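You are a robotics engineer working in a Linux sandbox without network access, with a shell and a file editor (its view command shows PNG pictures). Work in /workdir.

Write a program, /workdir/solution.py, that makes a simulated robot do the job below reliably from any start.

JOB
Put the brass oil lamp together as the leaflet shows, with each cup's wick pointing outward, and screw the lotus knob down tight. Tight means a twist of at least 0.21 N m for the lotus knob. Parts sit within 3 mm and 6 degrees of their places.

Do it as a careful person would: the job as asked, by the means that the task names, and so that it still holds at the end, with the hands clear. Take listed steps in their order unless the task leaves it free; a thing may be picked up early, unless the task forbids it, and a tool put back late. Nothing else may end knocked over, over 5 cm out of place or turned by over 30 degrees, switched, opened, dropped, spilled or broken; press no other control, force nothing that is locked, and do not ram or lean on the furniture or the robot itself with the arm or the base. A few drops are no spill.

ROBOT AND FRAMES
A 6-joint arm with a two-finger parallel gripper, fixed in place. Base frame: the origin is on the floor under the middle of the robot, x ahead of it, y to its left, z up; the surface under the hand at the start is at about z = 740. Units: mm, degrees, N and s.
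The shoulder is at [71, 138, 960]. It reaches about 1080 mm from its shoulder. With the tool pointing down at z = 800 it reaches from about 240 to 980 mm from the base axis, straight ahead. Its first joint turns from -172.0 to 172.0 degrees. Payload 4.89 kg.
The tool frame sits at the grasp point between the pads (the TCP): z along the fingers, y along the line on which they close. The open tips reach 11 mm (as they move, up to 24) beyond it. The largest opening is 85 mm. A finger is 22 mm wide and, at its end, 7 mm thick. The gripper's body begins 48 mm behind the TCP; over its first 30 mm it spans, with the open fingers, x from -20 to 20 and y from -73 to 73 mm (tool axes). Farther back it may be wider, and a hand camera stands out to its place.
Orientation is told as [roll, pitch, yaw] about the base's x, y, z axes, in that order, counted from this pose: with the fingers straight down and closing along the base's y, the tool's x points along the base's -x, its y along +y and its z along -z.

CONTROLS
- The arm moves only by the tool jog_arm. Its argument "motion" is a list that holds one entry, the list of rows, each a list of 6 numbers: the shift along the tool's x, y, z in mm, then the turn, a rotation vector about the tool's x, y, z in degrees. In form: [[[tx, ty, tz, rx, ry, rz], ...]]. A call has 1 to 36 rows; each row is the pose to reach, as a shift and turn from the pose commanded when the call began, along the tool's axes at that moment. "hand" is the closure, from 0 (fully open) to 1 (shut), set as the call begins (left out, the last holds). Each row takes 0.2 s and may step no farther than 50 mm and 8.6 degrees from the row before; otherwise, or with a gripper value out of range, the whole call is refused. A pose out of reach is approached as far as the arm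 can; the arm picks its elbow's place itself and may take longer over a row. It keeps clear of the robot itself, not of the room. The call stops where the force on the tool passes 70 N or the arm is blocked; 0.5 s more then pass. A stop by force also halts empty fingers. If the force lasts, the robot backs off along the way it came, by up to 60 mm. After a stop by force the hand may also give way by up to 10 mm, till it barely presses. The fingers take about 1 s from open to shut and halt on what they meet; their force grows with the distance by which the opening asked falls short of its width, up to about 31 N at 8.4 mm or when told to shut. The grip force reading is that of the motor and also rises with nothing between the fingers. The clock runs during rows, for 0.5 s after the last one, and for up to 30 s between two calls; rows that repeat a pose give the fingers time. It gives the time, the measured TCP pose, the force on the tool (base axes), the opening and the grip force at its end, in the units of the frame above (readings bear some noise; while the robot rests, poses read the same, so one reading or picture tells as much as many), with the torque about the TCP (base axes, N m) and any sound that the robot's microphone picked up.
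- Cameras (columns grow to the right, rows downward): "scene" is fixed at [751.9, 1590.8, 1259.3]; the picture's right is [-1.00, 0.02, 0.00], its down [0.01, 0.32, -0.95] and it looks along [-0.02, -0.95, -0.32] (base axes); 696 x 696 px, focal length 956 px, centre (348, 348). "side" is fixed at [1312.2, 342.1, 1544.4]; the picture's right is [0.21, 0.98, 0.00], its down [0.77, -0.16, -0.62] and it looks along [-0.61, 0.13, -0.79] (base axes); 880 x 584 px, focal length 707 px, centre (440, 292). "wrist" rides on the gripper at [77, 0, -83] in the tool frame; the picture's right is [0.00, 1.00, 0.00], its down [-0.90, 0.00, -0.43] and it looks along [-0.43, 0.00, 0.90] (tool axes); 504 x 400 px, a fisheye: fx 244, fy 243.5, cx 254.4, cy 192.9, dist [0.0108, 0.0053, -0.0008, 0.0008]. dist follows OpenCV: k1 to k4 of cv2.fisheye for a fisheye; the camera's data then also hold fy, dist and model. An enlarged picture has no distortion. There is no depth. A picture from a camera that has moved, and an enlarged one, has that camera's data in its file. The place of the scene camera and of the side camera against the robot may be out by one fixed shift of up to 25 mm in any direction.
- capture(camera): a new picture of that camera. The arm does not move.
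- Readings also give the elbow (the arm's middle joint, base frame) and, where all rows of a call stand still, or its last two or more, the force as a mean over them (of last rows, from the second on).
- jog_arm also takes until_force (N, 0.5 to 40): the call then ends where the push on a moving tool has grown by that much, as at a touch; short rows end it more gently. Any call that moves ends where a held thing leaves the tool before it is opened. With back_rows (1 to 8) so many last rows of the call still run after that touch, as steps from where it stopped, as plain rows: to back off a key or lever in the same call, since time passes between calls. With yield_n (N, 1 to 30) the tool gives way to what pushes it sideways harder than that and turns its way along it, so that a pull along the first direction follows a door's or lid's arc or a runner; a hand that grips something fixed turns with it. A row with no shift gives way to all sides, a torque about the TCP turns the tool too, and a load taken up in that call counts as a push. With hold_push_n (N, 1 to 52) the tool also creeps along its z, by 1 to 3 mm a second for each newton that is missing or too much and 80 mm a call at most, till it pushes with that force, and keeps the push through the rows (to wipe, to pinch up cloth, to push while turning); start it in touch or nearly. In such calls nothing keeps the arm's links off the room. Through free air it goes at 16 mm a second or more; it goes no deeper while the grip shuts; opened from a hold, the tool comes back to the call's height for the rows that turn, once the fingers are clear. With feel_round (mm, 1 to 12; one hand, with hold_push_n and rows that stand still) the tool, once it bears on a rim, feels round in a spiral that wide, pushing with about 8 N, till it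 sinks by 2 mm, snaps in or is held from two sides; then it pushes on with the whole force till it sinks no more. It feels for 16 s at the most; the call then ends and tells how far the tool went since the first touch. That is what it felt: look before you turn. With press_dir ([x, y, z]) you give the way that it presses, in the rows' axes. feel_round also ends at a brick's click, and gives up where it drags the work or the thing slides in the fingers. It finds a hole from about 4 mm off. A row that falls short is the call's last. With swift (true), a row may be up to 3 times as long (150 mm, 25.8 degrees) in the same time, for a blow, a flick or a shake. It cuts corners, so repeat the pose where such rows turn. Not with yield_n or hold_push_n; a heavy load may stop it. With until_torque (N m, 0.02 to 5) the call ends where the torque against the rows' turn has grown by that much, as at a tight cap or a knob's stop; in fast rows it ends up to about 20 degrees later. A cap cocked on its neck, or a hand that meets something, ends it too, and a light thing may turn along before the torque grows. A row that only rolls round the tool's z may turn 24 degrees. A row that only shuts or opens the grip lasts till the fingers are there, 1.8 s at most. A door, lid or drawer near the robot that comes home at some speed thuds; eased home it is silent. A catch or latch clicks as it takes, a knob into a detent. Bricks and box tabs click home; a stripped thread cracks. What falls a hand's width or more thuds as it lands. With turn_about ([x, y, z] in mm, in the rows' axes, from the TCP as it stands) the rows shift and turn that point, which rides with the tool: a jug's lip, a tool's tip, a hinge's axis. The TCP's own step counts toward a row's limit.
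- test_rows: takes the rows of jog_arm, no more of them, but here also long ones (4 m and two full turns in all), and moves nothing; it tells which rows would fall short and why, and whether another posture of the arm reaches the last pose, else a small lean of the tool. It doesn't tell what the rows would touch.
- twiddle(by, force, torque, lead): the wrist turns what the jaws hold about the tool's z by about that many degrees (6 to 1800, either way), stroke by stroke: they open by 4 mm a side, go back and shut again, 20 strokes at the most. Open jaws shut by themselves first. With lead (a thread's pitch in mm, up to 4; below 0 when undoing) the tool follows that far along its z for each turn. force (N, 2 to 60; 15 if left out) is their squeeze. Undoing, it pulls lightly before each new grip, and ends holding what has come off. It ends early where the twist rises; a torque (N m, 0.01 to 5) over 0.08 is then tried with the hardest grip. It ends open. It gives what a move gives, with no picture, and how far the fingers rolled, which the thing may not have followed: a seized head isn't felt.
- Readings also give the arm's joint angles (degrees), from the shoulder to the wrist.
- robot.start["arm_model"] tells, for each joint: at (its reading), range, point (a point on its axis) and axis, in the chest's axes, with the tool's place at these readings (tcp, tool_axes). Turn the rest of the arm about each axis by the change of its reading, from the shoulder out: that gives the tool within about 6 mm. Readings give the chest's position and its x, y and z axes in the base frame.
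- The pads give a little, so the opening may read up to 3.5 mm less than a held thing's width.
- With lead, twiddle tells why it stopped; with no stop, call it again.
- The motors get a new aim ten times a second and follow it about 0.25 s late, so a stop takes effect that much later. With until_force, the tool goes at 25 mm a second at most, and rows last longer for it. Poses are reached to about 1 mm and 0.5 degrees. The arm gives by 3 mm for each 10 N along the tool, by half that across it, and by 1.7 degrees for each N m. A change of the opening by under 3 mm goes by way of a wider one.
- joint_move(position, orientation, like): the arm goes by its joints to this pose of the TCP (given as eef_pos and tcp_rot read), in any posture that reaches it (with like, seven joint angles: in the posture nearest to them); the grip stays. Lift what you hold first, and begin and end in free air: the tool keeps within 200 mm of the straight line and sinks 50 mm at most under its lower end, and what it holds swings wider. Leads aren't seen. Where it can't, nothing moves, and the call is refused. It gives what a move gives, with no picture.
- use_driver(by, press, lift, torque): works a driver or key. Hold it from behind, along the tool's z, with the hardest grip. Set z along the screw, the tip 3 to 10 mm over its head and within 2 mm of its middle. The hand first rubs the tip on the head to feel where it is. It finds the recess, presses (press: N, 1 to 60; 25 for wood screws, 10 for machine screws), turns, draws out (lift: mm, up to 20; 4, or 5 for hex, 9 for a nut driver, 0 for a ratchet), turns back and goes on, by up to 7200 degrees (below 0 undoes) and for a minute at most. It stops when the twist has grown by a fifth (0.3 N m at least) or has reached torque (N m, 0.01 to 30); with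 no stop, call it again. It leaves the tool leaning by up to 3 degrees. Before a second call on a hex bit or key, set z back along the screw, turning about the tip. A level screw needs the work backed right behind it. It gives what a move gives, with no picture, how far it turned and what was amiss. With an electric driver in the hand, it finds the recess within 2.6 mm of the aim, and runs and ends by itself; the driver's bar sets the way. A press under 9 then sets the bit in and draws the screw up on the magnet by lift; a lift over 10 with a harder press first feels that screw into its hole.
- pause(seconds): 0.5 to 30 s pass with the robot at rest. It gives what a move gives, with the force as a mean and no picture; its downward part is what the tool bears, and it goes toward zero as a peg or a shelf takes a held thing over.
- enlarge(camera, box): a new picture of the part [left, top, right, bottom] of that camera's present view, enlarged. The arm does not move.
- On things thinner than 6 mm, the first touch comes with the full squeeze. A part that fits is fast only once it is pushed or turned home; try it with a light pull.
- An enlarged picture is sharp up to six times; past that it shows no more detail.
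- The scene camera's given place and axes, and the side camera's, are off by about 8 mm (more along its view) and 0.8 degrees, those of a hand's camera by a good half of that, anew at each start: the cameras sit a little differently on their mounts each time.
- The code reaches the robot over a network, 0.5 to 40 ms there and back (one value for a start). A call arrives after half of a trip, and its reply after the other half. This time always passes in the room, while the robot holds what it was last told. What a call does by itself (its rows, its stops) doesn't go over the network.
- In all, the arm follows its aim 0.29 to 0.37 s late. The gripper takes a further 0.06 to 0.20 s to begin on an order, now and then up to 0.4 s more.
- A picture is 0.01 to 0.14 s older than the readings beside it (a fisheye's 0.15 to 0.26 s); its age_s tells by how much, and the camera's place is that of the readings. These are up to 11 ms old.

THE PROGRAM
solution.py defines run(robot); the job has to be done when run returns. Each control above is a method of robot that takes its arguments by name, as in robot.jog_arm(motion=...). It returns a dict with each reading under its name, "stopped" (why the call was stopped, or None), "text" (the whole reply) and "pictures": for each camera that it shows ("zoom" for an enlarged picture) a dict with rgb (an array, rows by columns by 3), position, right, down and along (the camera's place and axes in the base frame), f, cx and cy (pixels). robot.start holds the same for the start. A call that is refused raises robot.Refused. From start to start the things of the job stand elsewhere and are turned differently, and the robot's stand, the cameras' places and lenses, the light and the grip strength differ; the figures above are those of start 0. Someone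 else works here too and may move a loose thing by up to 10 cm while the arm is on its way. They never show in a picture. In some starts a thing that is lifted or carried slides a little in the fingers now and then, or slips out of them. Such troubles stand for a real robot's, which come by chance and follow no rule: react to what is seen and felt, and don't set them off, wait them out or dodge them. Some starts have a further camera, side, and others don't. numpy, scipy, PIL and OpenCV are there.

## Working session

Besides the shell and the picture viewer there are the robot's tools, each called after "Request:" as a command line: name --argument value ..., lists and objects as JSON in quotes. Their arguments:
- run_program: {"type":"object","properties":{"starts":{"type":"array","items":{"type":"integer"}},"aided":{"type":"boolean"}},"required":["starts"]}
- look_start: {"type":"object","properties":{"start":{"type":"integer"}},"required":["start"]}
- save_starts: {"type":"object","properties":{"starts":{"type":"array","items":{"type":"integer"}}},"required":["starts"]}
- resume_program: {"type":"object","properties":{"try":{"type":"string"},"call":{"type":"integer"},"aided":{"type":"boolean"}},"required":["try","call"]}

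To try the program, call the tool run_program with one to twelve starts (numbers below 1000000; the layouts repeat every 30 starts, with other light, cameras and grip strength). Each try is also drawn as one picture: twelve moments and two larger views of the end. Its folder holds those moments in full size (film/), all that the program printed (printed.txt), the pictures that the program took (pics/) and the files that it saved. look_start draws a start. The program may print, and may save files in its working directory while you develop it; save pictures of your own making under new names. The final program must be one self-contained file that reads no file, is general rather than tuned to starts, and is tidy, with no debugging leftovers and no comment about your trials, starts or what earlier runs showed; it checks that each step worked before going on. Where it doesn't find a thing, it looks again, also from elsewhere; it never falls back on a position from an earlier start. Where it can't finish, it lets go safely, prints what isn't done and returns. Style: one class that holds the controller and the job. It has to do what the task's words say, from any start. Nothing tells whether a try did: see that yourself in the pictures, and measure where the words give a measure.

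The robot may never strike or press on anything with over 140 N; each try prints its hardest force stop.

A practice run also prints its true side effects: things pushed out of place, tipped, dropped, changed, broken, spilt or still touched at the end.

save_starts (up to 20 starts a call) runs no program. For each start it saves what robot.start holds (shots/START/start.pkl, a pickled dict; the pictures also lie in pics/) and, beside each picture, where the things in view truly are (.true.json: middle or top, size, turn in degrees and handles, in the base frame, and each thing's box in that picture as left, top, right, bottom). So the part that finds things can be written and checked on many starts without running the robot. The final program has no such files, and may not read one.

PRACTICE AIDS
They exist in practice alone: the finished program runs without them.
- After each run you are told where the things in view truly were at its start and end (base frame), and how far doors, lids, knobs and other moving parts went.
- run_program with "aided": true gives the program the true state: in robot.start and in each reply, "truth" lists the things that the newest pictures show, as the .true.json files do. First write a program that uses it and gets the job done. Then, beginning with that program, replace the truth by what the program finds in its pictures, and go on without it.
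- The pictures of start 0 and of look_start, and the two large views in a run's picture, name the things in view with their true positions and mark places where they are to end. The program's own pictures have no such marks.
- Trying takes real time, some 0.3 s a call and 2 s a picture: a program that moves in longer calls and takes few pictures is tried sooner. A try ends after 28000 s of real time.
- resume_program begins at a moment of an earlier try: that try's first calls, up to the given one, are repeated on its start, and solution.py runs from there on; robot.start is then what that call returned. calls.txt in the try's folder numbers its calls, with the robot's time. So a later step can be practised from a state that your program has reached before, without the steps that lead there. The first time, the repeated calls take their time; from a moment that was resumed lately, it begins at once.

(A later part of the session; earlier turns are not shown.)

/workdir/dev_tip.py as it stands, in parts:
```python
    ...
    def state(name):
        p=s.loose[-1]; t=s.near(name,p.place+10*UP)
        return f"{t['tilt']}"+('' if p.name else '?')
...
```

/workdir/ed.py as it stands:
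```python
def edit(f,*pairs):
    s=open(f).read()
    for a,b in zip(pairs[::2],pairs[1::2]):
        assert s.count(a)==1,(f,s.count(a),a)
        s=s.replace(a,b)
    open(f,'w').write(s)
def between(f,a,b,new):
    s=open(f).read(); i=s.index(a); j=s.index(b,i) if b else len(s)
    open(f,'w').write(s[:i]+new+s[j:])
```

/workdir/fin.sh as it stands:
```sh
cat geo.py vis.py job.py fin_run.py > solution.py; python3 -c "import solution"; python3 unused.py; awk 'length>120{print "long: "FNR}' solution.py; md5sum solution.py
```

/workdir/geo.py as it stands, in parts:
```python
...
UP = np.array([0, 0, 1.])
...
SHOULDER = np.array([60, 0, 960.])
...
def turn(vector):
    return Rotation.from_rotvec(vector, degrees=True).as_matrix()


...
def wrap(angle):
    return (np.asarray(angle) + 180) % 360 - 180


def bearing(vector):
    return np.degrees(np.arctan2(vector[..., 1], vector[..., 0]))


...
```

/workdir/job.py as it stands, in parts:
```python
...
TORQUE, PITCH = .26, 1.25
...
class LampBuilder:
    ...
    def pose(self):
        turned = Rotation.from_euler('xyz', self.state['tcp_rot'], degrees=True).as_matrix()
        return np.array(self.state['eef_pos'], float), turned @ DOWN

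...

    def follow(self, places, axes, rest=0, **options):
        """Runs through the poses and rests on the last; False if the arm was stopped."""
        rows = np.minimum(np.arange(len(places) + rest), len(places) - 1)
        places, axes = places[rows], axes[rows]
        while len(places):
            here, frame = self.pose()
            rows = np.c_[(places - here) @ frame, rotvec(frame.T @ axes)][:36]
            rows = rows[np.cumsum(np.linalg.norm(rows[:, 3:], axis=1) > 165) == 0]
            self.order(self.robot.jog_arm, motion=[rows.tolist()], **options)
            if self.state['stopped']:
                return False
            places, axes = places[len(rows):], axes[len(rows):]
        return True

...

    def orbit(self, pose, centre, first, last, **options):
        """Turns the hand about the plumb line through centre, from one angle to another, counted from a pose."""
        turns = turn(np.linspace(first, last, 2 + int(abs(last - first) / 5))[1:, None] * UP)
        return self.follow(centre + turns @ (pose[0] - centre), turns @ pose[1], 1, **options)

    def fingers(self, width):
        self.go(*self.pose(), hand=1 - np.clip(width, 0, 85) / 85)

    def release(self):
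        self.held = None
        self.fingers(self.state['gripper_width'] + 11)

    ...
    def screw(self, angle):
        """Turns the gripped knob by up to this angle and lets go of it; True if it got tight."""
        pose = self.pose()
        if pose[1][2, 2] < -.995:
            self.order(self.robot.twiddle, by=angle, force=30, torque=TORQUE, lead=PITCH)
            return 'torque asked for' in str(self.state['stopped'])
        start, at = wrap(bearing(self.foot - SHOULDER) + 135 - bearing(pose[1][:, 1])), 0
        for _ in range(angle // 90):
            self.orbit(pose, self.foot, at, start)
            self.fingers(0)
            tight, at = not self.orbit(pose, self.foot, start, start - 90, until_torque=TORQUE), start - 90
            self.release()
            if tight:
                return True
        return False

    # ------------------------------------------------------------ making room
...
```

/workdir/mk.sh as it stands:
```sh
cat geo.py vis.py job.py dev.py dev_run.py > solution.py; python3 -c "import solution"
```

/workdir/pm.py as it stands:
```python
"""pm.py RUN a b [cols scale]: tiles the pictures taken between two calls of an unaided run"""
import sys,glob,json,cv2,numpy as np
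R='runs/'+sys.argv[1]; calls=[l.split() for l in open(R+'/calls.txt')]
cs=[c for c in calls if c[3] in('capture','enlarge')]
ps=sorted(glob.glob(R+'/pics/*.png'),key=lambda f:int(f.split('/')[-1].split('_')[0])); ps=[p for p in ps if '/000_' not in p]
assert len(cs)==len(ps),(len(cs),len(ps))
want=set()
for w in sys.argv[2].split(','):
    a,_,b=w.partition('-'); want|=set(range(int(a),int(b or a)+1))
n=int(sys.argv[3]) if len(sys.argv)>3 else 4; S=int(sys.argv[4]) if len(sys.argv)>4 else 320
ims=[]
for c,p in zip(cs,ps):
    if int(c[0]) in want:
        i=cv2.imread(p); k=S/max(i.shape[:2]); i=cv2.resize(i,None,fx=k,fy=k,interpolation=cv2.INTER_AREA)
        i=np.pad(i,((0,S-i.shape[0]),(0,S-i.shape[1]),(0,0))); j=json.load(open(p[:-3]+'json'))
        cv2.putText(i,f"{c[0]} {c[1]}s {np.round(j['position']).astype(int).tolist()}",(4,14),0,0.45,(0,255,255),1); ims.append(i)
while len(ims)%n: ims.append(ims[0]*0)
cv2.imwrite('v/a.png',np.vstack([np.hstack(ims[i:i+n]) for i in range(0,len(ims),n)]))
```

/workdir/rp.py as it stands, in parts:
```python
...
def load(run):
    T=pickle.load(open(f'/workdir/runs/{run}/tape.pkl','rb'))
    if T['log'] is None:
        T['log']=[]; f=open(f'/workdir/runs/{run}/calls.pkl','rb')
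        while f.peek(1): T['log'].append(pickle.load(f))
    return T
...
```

View /workdir/runs/039_start108/film.png

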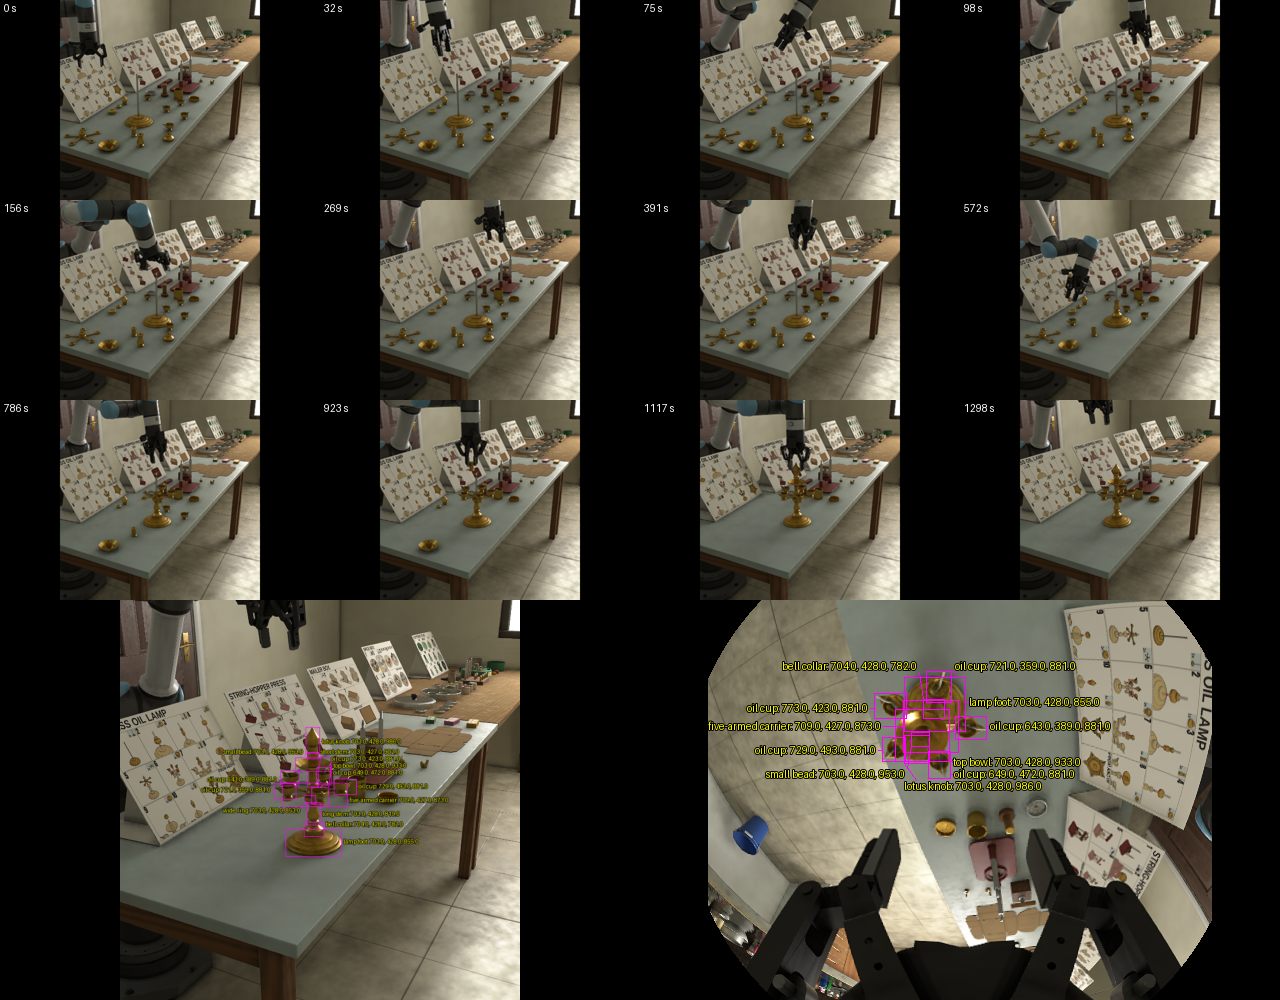

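```bash
cd /workdir && sed -n 305,325p runs/039_start106/calls.txt | tr '\n' ';'; echo; awk '$1>325 && $1<400{printf "%s:%s:%s ", $1,$2,substr($4,1,3)}' runs/039_start106/calls.txt | fold -w 200; python3 pm.py 039_start106 310-324,365-392 4 320
```

```text
305 616.2 s jog_arm;306 618.6 s jog_arm;307 619.9 s jog_arm;308 621.1 s jog_arm;309 622.1 s jog_arm;310 624.9 s jog_arm;311 624.9 s enlarge;312 631.0 s jog_arm;313 637.0 s jog_arm;314 637.1 s enlarge;315 640.5 s jog_arm;316 641.9 s jog_arm;317 644.2 s jog_arm;318 646.7 s pause;319 648.1 s jog_arm;320 649.2 s jog_arm;321 654.6 s jog_arm;322 660.7 s jog_arm;323 660.7 s capture;324 663.6 s jog_arm;325 663.6 s capture;
326:667.4:jog 327:667.4:cap 328:670.5:jog 329:670.5:cap 330:673.9:jog 331:673.9:cap 332:677.2:jog 333:677.3:cap 334:680.6:jog 335:680.6:cap 336:683.8:jog 337:683.8:cap 338:687.5:jog 339:687.6:cap 340:
690.5:jog 341:690.5:cap 342:696.0:jog 343:701.4:jog 344:701.5:enl 345:707.4:jog 346:712.7:jog 347:712.7:enl 348:712.8:enl 349:712.8:enl 350:712.9:enl 351:716.5:jog 352:716.5:enl 353:716.6:enl 354:716.
7:enl 355:722.5:jog 356:722.5:enl 357:722.5:enl 358:722.6:enl 359:726.2:jog 360:726.2:enl 361:726.3:enl 362:726.4:enl 363:726.5:enl 364:729.4:jog 365:729.5:enl 366:729.5:enl 367:735.0:jog 368:740.4:jo
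g 369:740.5:enl 370:743.8:jog 371:743.8:enl 372:751.1:jog 373:755.1:jog 374:755.2:enl 375:757.4:jog 376:759.1:jog 377:761.3:jog 378:761.3:enl 379:765.7:jog 380:765.7:enl 381:769.4:jog 382:769.4:enl 38
3:775.1:jog 384:775.1:enl 385:778.5:jog 386:779.9:jog 387:781.8:jog 388:782.6:jog 389:783.7:jog 390:785.4:jog 391:786.2:jog 392:788.1:jog 393:788.1:enl 394:789.7:jog 395:790.7:jog 396:793.2:jog 397:79
4.4:jog 398:796.1:jog 399:797.1:jog 
```

View /workdir/v/a.png

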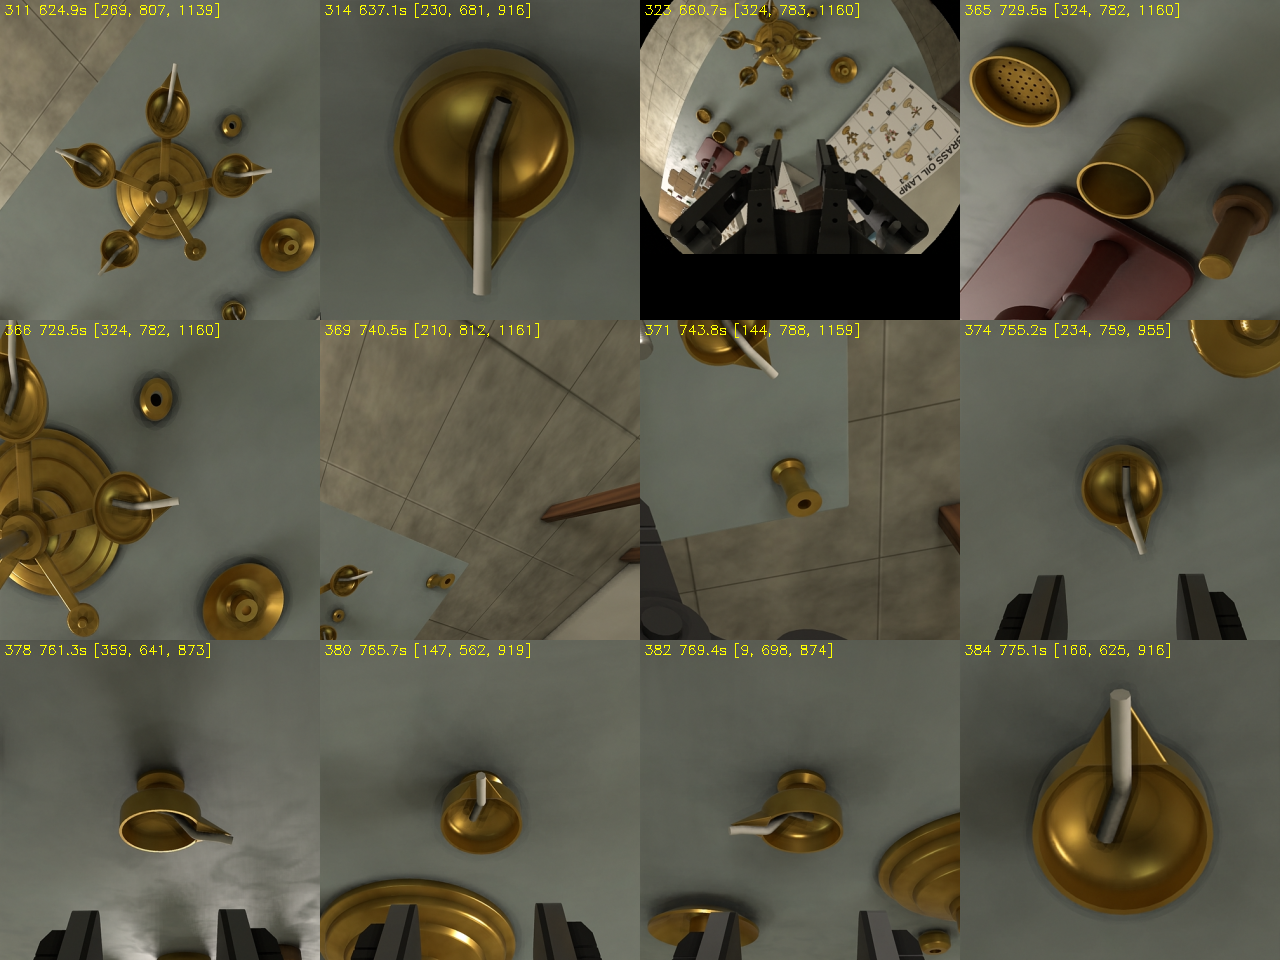

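```bash
cd /workdir && cat > t59.py <<'E'
import rp,sys,numpy as np
d=rp.load(sys.argv[1]); log=d['log']
idx=[i for i,(n,k,r) in enumerate(log) if 'until_torque' in k]
def tr(r,name):
    for t in r.get('truth') or []:
        if name in t['name']: return [*np.round(t['centre'],1).tolist(),t['yaw'],t['tilt']]
for i in idx[-int(sys.argv[2]):]:
    for j in (i-1,i):
        n,k,r=log[j]
        print(j,'shut' if j<i else 'turn',r['eef_pos'],[round(x) for x in r['tcp_rot']],'w',r['gripper_width'],'F',r['wrist_force'],'T',r['wrist_torque'],tr(r,'foot'),(tr(r,'knob') or [0]*5)[2:4],(r['stopped'] or '')[:18])
print(log[idx[-1]][2]['text'][:900])
E
python3 t59.py 035_start77 6 | cut -c1-260; python3 t59.py 024_start17 3 | cut -c1-260
```

```text
472 shut [771.5, 517.2, 1007.4] [0, -12, 81] w 28.3 F [2.0, -0.4, -0.3] T [0.01, -0.03, -0.03] [772.0, 521.0, 855.0, -127.0, 0] [988.0, -171.0] 
473 turn [768.8, 521.7, 1006.9] [0, -12, -9] w 28.3 F [-1.6, -4.0, 5.3] T [-0.04, 0.06, 0.02] [772.0, 521.0, 855.0, -127.0, 0] [988.0, 99.0] 
476 shut [772.1, 519.5, 1001.5] [0, -12, 81] w 28.8 F [-2.3, -0.6, -1.4] T [-0.02, 0.04, 0.02] [772.0, 521.0, 855.0, -127.0, 0] [988.0, 99.0] 
477 turn [771.1, 521.0, 1001.3] [0, -12, -9] w 28.8 F [3.1, 2.4, -5.1] T [0.05, -0.04, 0.02] [772.0, 521.0, 855.0, -127.0, 0] [987.0, 8.0] 
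480 shut [771.8, 518.7, 1005.4] [0, -12, 81] w 28.6 F [2.8, 0.7, -0.5] T [-0.01, -0.09, 0.02] [772.0, 521.0, 855.0, -127.0, 0] [987.0, 8.0] 
481 turn [769.9, 521.4, 1005.3] [0, -12, -9] w 28.6 F [0.9, 1.6, 8.0] T [-0.12, 0.04, -0.01] [772.0, 521.0, 855.0, -127.0, 0] [987.0, -82.0] 
484 shut [772.2, 519.6, 995.7] [0, -12, 81] w 28.9 F [-1.4, 0.0, 0.1] T [0.01, 0.03, 0.04] [772.0, 521.0, 855.0, -127.0, 0] [987.0, -82.0] 
485 turn [771.7, 521.2, 995.6] [0, -12, -9] w 28.9 F [-3.8, -2.8, -16.0] T [-0.01, -0.01, 0.02] [773.0, 521.0, 855.0, -127.0, 0] [987.0, -172.0] 
488 shut [772.0, 519.6, 1006.6] [0, -12, 81] w 28.4 F [0.9, -1.0, 0.6] T [0.0, 0.0, 0.02] [772.0, 521.0, 855.0, -127.0, 0] [987.0, -172.0] 
489 turn [771.0, 521.3, 1006.4] [0, -12, -9] w 28.4 F [0.9, 0.4, 7.4] T [-0.06, 0.06, 0.02] [772.0, 521.0, 855.0, -127.0, 0] [987.0, 98.0] 
492 shut [772.2, 518.9, 995.9] [0, -12, 81] w 28.9 F [-0.2, -0.5, -0.4] T [-0.01, 0.01, -0.01] [772.0, 521.0, 855.0, -127.0, 0] [987.0, 98.0] 
493 turn [771.2, 521.8, 995.8] [0, -12, 3] w 28.9 F [0.5, 1.4, -1.8] T [0.01, 0.08, -0.23] [773.0, 522.0, 855.0, -129.0, 0] [986.0, 20.0] stopped in row 18:
clock: 1038.2
eef_pos: [771.2, 521.8, 995.8]
tcp_rot: [0.1, -12.0, 2.9]
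wrist_force: [0.5, 1.4, -1.8]
wrist_torque: [0.01, 0.08, -0.23]
gripper_width: 28.9
grasp_force: 43.1
joint angles: [28.9, 52.9, 0.0, 37.5, 101.2, 95.2, 25.5]
elbow: [354.6, 171.1, 1217.4]
joints allow a turn about the tool's z of: [150.0, -200.0]
chest position: [0.3, 0.1, 960.1]
chest axes: [[1.0, 0.0, -0.0003], [0.0, 1.0, -0.0002], [0.0003, 0.0002, 1.0]]
stopped in row 18: the torque grew by the amount asked; the commanded pose is now the measured one
450 shut [772.1, 519.6, 1005.0] [0, -12, 81] w 28.4 F [2.7, -0.3, 0.1] T [0.01, -0.06, -0.04] [772.0, 520.0, 855.0, -127.0, 0] [987.0, -82.0] 
451 turn [771.4, 520.2, 1005.0] [0, -12, -9] w 28.4 F [3.9, -0.8, 2.0] T [-0.06, -0.07, 0.04] [772.0, 520.0, 855.0, -127.0, 0] [987.0, -172.0] 
454 shut [772.0, 519.8, 1004.7] [0, -12, 82] w 28.7 F [1.2, 0.4, 0.5] T [-0.02, -0.01, 0.0] [772.0, 520.0, 855.0, -127.0, 0] [987.0, -172.0] 
455 turn [771.7, 520.2, 1004.5] [0, -12, -9] w 28.7 F [2.1, 0.0, 0.2] T [0.0, -0.04, -0.01] [772.0, 520.0, 855.0, -127.0, 0] [987.0, 97.0] 
458 shut [772.0, 519.3, 1003.5] [0, -12, 81] w 28.6 F [-0.7, 0.0, -0.7] T [-0.03, 0.02, 0.0] [772.0, 520.0, 855.0, -127.0, 0] [987.0, 97.0] 
459 turn [771.3, 520.4, 1003.6] [0, -12, 3] w 28.6 F [-0.3, -0.4, -0.5] T [0.02, 0.02, -0.21] [772.0, 520.0, 855.0, -127.0, 0] [986.0, 21.0] stopped in row 18:
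clock: 938.5
eef_pos: [771.3, 520.4, 1003.6]
tcp_rot: [-0.4, -12.3, 3.0]
wrist_force: [-0.3, -0.4, -0.5]
wrist_torque: [0.02, 0.02, -0.21]
gripper_width: 28.6
grasp_force: 29.4
joint angles: [29.0, 52.9, 0.0, 36.5, 100.2, 95.8, 25.5]
elbow: [351.8, 172.8, 1217.7]
joints allow a turn about the tool's z of: [150.0, -200.0]
chest position: [-0.1, 0.2, 960.0]
chest axes: [[1.0, 0.0, 0.0], [0.0, 1.0, 0.0], [0.0, 0.0, 1.0]]
stopped in row 18: the torque grew by the amount asked; the commanded pose is now the measured one
```

```bash
cd /workdir && cat > t60.py <<'E'
import rp,sys,numpy as np
d=rp.load(sys.argv[1]); log=d['log']
for j in range(int(sys.argv[2]),int(sys.argv[3])):
    n,k,r=log[j]
    if 'motion' in k: print(j,len(k['motion'][0]),np.round(k['motion'][0][-1],1).tolist(),'h',round(k.get('hand',-1),2),round(r['clock'],1),r['eef_pos'],r['tcp_rot'],'w',r['gripper_width'],'F',r['wrist_force'],'T',r['wrist_torque'],(r['stopped'] or '')[:18])
E
python3 t60.py 035_start77 472 497 | cut -c1-220
```

```text
472 1 [-0.0, -0.0, 0.0, 0.0, 0.0, 0.0] h 1.0 968.7 [771.5, 517.2, 1007.4] [-0.4, -12.4, 81.3] w 28.3 F [2.0, -0.4, -0.3] T [0.01, -0.03, -0.03] 
473 20 [-3.2, 2.7, 3.8, 19.0, 0.7, 88.0] h -1 973.4 [768.8, 521.7, 1006.9] [-0.3, -12.0, -8.7] w 28.3 F [-1.6, -4.0, 5.3] T [-0.04, 0.06, 0.02] 
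474 1 [0.0, -0.0, -0.0, 0.0, 0.0, 0.0] h 0.54 975.1 [768.8, 521.6, 1007.0] [-0.3, -12.0, -8.8] w 39.3 F [-0.4, 0.6, 0.6] T [0.02, -0.01, 0.01] 
475 20 [-2.8, -3.2, 3.3, -18.9, -0.5, -88.0] h -1 979.8 [773.2, 518.9, 1001.4] [0.0, -12.1, 81.4] w 39.3 F [-0.6, 0.7, 0.1] T [0.01, 0.04, 0.02] 
476 1 [0.0, 0.0, 0.0, 0.0, 0.0, 0.0] h 1.0 981.1 [772.1, 519.5, 1001.5] [0.0, -12.0, 81.4] w 28.8 F [-2.3, -0.6, -1.4] T [-0.02, 0.04, 0.02] 
477 20 [-2.1, 2.9, -2.5, 19.0, 0.1, 88.2] h -1 985.8 [771.1, 521.0, 1001.3] [0.0, -12.2, -9.1] w 28.8 F [3.1, 2.4, -5.1] T [0.05, -0.04, 0.02] 
478 1 [-0.0, 0.0, 0.0, 0.0, 0.0, 0.0] h 0.53 987.5 [771.1, 521.0, 1001.3] [0.0, -12.2, -9.1] w 39.6 F [0.4, -1.0, -0.3] T [0.01, -0.03, 0.02] 
479 20 [-1.3, -1.3, 0.3, -19.1, 0.0, -88.2] h -1 992.2 [770.9, 519.1, 1004.4] [-0.1, -12.1, 81.4] w 39.6 F [-0.7, -0.5, -0.7] T [-0.02, 0.01, 0.04] 
480 1 [0.0, 0.0, 0.0, 0.0, 0.0, 0.0] h 1.0 993.5 [771.8, 518.7, 1005.4] [-0.2, -12.2, 81.4] w 28.6 F [2.8, 0.7, -0.5] T [-0.01, -0.09, 0.02] 
481 20 [-1.2, 1.1, 4.5, 18.9, 0.2, 88.2] h -1 998.2 [769.9, 521.4, 1005.3] [-0.2, -12.3, -8.8] w 28.6 F [0.9, 1.6, 8.0] T [-0.12, 0.04, -0.01] 
482 1 [0.0, 0.0, 0.0, 0.0, 0.0, 0.0] h 0.53 999.9 [769.9, 521.4, 1005.4] [-0.2, -12.3, -8.8] w 39.5 F [0.0, 0.2, 0.1] T [-0.02, -0.01, 0.01] 
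483 20 [-1.6, -1.5, 4.6, -19.2, -0.1, -87.9] h -1 1004.6 [772.4, 519.6, 995.6] [0.2, -12.2, 81.2] w 39.5 F [-0.4, -0.2, -0.8] T [-0.01, -0.02, -0.03] 
484 1 [0.0, 0.0, 0.0, 0.0, 0.0, 0.0] h 1.0 1005.9 [772.2, 519.6, 995.7] [0.3, -12.2, 81.2] w 28.9 F [-1.4, 0.0, 0.1] T [0.01, 0.03, 0.04] 
485 20 [-2.4, 1.3, -5.2, 19.3, -0.2, 88.0] h -1 1010.6 [771.7, 521.2, 995.6] [0.1, -11.9, -8.9] w 28.9 F [-3.8, -2.8, -16.0] T [-0.01, -0.01, 0.02] 
486 1 [0.0, 0.0, 0.0, 0.0, 0.0, 0.0] h 0.53 1013.1 [771.4, 521.0, 995.7] [0.2, -12.1, -9.0] w 40.5 F [0.3, 0.1, 0.5] T [-0.01, 0.04, 0.02] 
487 20 [-2.2, -1.3, -5.3, -18.8, 0.1, -88.1] h -1 1017.8 [771.9, 519.6, 1006.6] [-0.3, -12.0, 81.3] w 40.5 F [0.3, 0.9, -1.2] T [0.0, -0.02, -0.02] 
488 1 [0.0, 0.0, 0.0, 0.0, 0.0, 0.0] h 1.0 1019.3 [772.0, 519.6, 1006.6] [-0.3, -12.0, 81.3] w 28.4 F [0.9, -1.0, 0.6] T [0.0, 0.0, 0.02] 
489 20 [-0.1, 1.1, 5.4, 18.7, 0.1, 88.1] h -1 1024.0 [771.0, 521.3, 1006.4] [-0.1, -12.4, -8.6] w 28.4 F [0.9, 0.4, 7.4] T [-0.06, 0.06, 0.02] 
490 1 [0.0, 0.0, -0.0, 0.0, 0.0, 0.0] h 0.54 1025.7 [771.0, 521.3, 1006.4] [-0.1, -12.4, -8.6] w 39.0 F [0.0, -0.7, -0.4] T [0.02, 0.01, 0.0] 
491 20 [-0.3, -1.6, 5.3, -19.2, 0.1, -87.7] h -1 1030.4 [772.3, 518.9, 995.9] [0.4, -12.3, 80.8] w 39.0 F [-0.5, -0.4, 0.7] T [0.0, 0.03, 0.0] 
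492 1 [0.0, 0.0, -0.0, 0.0, 0.0, 0.0] h 1.0 1031.9 [772.2, 518.9, 995.9] [0.4, -12.3, 80.8] w 28.9 F [-0.2, -0.5, -0.4] T [-0.01, 0.01, -0.01] 
493 20 [-3.0, 1.5, -4.9, 19.3, -0.2, 87.6] h -1 1038.2 [771.2, 521.8, 995.8] [0.1, -12.0, 2.9] w 28.9 F [0.5, 1.4, -1.8] T [0.01, 0.08, -0.23] stopped in row 18:
494 1 [0.0, -0.0, -0.0, 0.0, 0.0, 0.0] h 0.53 1039.3 [770.5, 521.1, 996.9] [0.1, -12.0, 3.6] w 40.4 F [-0.2, 0.1, 0.2] T [-0.01, 0.01, 0.01] 
495 2 [-9.0, 0.1, -42.5, 0.0, 0.0, 0.0] h -1 1040.4 [770.1, 520.2, 1041.5] [0.1, -12.0, 3.6] w 40.4 F [0.2, 0.0, -0.3] T [-0.03, 0.0, -0.02] 
496 5 [-2.3, -14.2, -31.6, -4.6, 5.8, -29.0] h -1 1043.9 [765.6, 506.2, 1071.3] [0.3, -5.9, 32.8] w 40.4 F [-0.6, 0.0, -0.1] T [0.02, 0.01, 0.01] 
```

```bash
cd /workdir && python3 - <<'E'
from ed import edit
edit('job.py',
'''    def follow(self, places, axes, rest=0, **options):
        """Runs through the poses and rests on the last; False if the arm was stopped."""
        rows = np.minimum(np.arange(len(places) + rest), len(places) - 1)
        places, axes = places[rows], axes[rows]
        while len(places):
            here, frame = self.pose()
''','''    def follow(self, places, axes, rest=0, start=None, **options):
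        """Runs through the poses, from start or the measured pose, and rests on the last; False if it was stopped."""
        rows = np.minimum(np.arange(len(places) + rest), len(places) - 1)
        places, axes = places[rows], axes[rows]
        while len(places):
            (here, frame), start = start or self.pose(), None
''',
'''    def orbit(self, pose, centre, first, last, **options):
        """Turns the hand about the plumb line through centre, from one angle to another, counted from a pose."""
        turns = turn(np.linspace(first, last, 2 + int(abs(last - first) / 5))[1:, None] * UP)
        return self.follow(centre + turns @ (pose[0] - centre), turns @ pose[1], 1, **options)
''','''    def orbit(self, pose, centre, first, last, lift=0, **options):
        """Turns the hand about the plumb line through centre, from one angle to another, counted from a pose."""
        turns = turn(np.linspace(first, last, 2 + int(abs(last - first) / 5))[:, None] * UP)
        places, axes = centre + turns @ (pose[0] - centre), turns @ pose[1]
        return self.follow(places[1:] + lift * UP, axes[1:], 1, (places[0], axes[0]), **options)
''',
'''        start, at = wrap(bearing(self.foot - SHOULDER) + 135 - bearing(pose[1][:, 1])), 0
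        for _ in range(angle // 90):
            self.orbit(pose, self.foot, at, start)
            self.fingers(0)
            tight, at = not self.orbit(pose, self.foot, start, start - 90, until_torque=TORQUE), start - 90
            self.release()
            if tight:
                return True
        return False
''','''        start, press = wrap(bearing(self.foot - SHOULDER) + 135 - bearing(pose[1][:, 1])), 2.5
        self.orbit(pose, self.foot, 0, start)
        for _ in range(angle // 90):  # a leaning hand swings round the rod, pressing so that the foot doesn't slide
            self.fingers(0)
            self.orbit(pose, self.foot, start, start - 90, -press, until_torque=TORQUE)
            stopped = self.state['stopped']
            self.release()
            if stopped:
                return 'torque grew' in stopped
            self.orbit(pose, self.foot, start - 90, start, press)
        return False
''')
E
grep -n "orbit\|follow" dev.py | head; cat dev_run.py; sh mk.sh
```

```text
93:    def orbit(s,pose,centre,a,b,**k):
94:        r=super().orbit(pose,centre,a,b,**k)
95:        if k or a==0: log('orbit',R(a),R(b),r,R(wrap(bearing(s.pose()[1][:,1])-bearing(pose[1][:,1]))),s.state['wrist_force'],s.state['wrist_torque'])
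def run(robot):
    s=Dev(Tape(robot)); s.robot.out=open('calls.pkl','wb')
    try: s.build()
    except Exception: print(traceback.format_exc()[-700:])
    finally: finish(s,robot)
```

```bash
cd /workdir && python3 - <<'E'
from ed import edit
edit('job.py',"        return self.follow(places[1:] + lift * UP","        self.follow(places[1:] + lift * UP")
edit('dev.py',"def orbit(s,pose,centre,a,b,**k):\n        r=super().orbit(pose,centre,a,b,**k)","def orbit(s,pose,centre,a,b,lift=0,**k):\n        r=super().orbit(pose,centre,a,b,lift,**k)")
E
sh mk.sh; sed -n 88,99p dev.py; df -h /workdir | tail -1
```

```text
            s.look(); t=s.near('leaflet',l.place+52*l.axes[:,0]+133*UP); log('slid',R(l.place+52*l.axes[:,0],0),R(bearing(l.axes[:,1]),0),t and (t['centre'],t['yaw'],t['tilt']))
    def check_pegs(s):
        log('pegs'); super().check_pegs(); s.snap()
    def screw(s,angle):
        r=super().screw(angle); log('screw',angle,r,s.state['eef_pos'][2],s.state.get('fingers rolled'),s.state['stopped']); return r
    def orbit(s,pose,centre,a,b,lift=0,**k):
        r=super().orbit(pose,centre,a,b,lift,**k)
        if k or a==0: log('orbit',R(a),R(b),r,R(wrap(bearing(s.pose()[1][:,1])-bearing(pose[1][:,1]))),s.state['wrist_force'],s.state['wrist_torque'])
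        return r
def caller2(): return sys._getframe(2).f_code.co_name
def finish(s,robot):
    s.robot.out.close()
/dev/vda        252G   24G   59G  29% /
```

Request:
run_program --starts '[17,47,137]' --aided true

```text
start 17: the program ran to its end; ended at 1507 s after 739 calls; force stops 0; side effects: none; picture: runs/040_start17/film.png
truly, at the start (base frame, mm): lamp foot middle [773.0, 520.0, 855.0], turned -127.0 degrees; bell collar middle [653.0, 438.0, 752.0], turned -31.0 degrees; long stem middle [833.0, 396.0, 765.0], turned 62.0 degrees; wide ring middle [891.0, 304.0, 749.0], turned 179.0 degrees; five-armed carrier middle [763.0, 205.0, 751.0], turned 147.0 degrees; short stem middle [962.0, 391.0, 758.0], turned -44.0 degrees; top bowl middle [655.0, 301.0, 753.0], turned 37.0 degrees; small bead middle [629.0, 571.0, 747.0], turned -155.0 degrees; oil cup middle [609.0, 731.0, 754.0], turned -32.0 degrees; oil cup middle [511.0, 646.0, 754.0], turned 64.0 degrees; oil cup middle [458.0, 438.0, 754.0], turned -131.0 degrees; oil cup middle [519.0, 540.0, 754.0], turned -35.0 degrees; oil cup middle [702.0, 388.0, 754.0], turned -145.0 degrees; lotus knob middle [606.0, 643.0, 766.0], turned 37.0 degrees; leaflet middle [419.0, 218.0, 873.0], turned 134.0 degrees
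truly, at the end (base frame, mm): lamp foot middle [773.0, 521.0, 855.0], turned -127.0 degrees; bell collar middle [773.0, 521.0, 782.0], turned -22.0 degrees; long stem middle [772.0, 521.0, 819.0], turned 73.0 degrees; wide ring middle [773.0, 521.0, 853.0], turned -156.0 degrees; five-armed carrier middle [773.0, 527.0, 873.0], turned 171.0 degrees; short stem middle [772.0, 521.0, 902.0], turned -38.0 degrees; top bowl middle [773.0, 520.0, 933.0], turned 43.0 degrees; small bead middle [773.0, 521.0, 953.0], turned -140.0 degrees; oil cup middle [722.0, 470.0, 881.0], turned -136.0 degrees; oil cup middle [841.0, 532.0, 881.0], turned 8.0 degrees; oil cup middle [804.0, 458.0, 881.0], turned -61.0 degrees; oil cup middle [783.0, 591.0, 881.0], turned 81.0 degrees; oil cup middle [709.0, 552.0, 881.0], turned 153.0 degrees; lotus knob middle [773.0, 521.0, 986.0], turned -16.0 degrees
Trouble: the oil cup slipped out of the fingers.
Trouble: the lotus knob slipped out of the fingers.
The lamp is built and its knob is tight.
built 13 tight True calls 739

start 47: the program ran to its end; ended at 1063 s after 525 calls; force stops 0; side effects: none; picture: runs/040_start47/film.png
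truly, at the start (base frame, mm): lamp foot middle [772.0, 521.0, 855.0], turned -127.0 degrees; bell collar middle [653.0, 439.0, 752.0], turned -31.0 degrees; long stem middle [833.0, 396.0, 765.0], turned 62.0 degrees; wide ring middle [891.0, 304.0, 749.0], turned 179.0 degrees; five-armed carrier middle [762.0, 205.0, 751.0], turned 147.0 degrees; short stem middle [962.0, 392.0, 758.0], turned -44.0 degrees; top bowl middle [655.0, 301.0, 753.0], turned 37.0 degrees; small bead middle [629.0, 571.0, 747.0], turned -155.0 degrees; oil cup middle [609.0, 731.0, 754.0], turned -32.0 degrees; oil cup middle [511.0, 646.0, 754.0], turned 64.0 degrees; oil cup middle [458.0, 438.0, 754.0], turned -131.0 degrees; oil cup middle [519.0, 540.0, 754.0], turned -35.0 degrees; oil cup middle [702.0, 388.0, 754.0], turned -145.0 degrees; lotus knob middle [605.0, 644.0, 766.0], turned 37.0 degrees; star die middle [336.0, 576.0, 748.0], turned -45.0 degrees; wooden piston middle [389.0, 644.0, 776.0], turned -45.0 degrees
truly, at the end (base frame, mm): lamp foot middle [772.0, 521.0, 855.0], turned -127.0 degrees; bell collar middle [772.0, 522.0, 782.0], turned 19.0 degrees; long stem middle [772.0, 521.0, 819.0], turned 74.0 degrees; wide ring middle [772.0, 522.0, 853.0], turned -156.0 degrees; five-armed carrier middle [773.0, 527.0, 873.0], turned 170.0 degrees; short stem middle [772.0, 521.0, 902.0], turned -25.0 degrees; top bowl middle [772.0, 520.0, 933.0], turned 39.0 degrees; small bead middle [773.0, 521.0, 953.0], turned -155.0 degrees; oil cup middle [722.0, 472.0, 881.0], turned -136.0 degrees; oil cup middle [709.0, 554.0, 881.0], turned 153.0 degrees; oil cup middle [784.0, 590.0, 881.0], turned 80.0 degrees; oil cup middle [842.0, 531.0, 881.0], turned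 8.0 degrees; oil cup middle [804.0, 457.0, 881.0], turned -63.0 degrees; lotus knob middle [772.0, 521.0, 986.0], turned 20.0 degrees
The lamp is built and its knob is tight.
built 13 tight True calls 525

start 137: the program ran to its end; ended at 1052 s after 522 calls; force stops 0; side effects: none; picture: runs/040_start137/film.png
truly, at the start (base frame, mm): lamp foot middle [772.0, 521.0, 855.0], turned -127.0 degrees; bell collar middle [653.0, 439.0, 752.0], turned -31.0 degrees; long stem middle [833.0, 396.0, 765.0], turned 62.0 degrees; wide ring middle [891.0, 304.0, 749.0], turned 179.0 degrees; five-armed carrier middle [762.0, 205.0, 751.0], turned 147.0 degrees; short stem middle [962.0, 392.0, 758.0], turned -44.0 degrees; top bowl middle [655.0, 301.0, 753.0], turned 37.0 degrees; small bead middle [629.0, 571.0, 747.0], turned -155.0 degrees; oil cup middle [609.0, 731.0, 754.0], turned -32.0 degrees; oil cup middle [511.0, 646.0, 754.0], turned 64.0 degrees; oil cup middle [458.0, 438.0, 754.0], turned -131.0 degrees; oil cup middle [519.0, 540.0, 754.0], turned -35.0 degrees; oil cup middle [702.0, 388.0, 754.0], turned -145.0 degrees; lotus knob middle [605.0, 644.0, 766.0], turned 37.0 degrees; leaflet middle [419.0, 219.0, 873.0], turned 134.0 degrees; star die middle [336.0, 576.0, 748.0], turned -45.0 degrees
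truly, at the end (base frame, mm): lamp foot middle [772.0, 521.0, 855.0], turned -127.0 degrees; bell collar middle [771.0, 520.0, 782.0], turned -22.0 degrees; long stem middle [771.0, 521.0, 819.0], turned 63.0 degrees; wide ring middle [771.0, 521.0, 853.0], turned -155.0 degrees; five-armed carrier middle [772.0, 527.0, 873.0], turned 170.0 degrees; short stem middle [771.0, 520.0, 902.0], turned -38.0 degrees; top bowl middle [771.0, 521.0, 933.0], turned 43.0 degrees; small bead middle [771.0, 521.0, 953.0], turned -155.0 degrees; oil cup middle [721.0, 472.0, 881.0], turned -137.0 degrees; oil cup middle [841.0, 530.0, 881.0], turned 8.0 degrees; oil cup middle [802.0, 458.0, 881.0], turned -63.0 degrees; oil cup middle [783.0, 590.0, 881.0], turned 79.0 degrees; oil cup middle [709.0, 554.0, 881.0], turned 152.0 degrees; lotus knob middle [772.0, 521.0, 986.0], turned 22.0 degrees
The lamp is built and its knob is tight.
built 13 tight True calls 522
```

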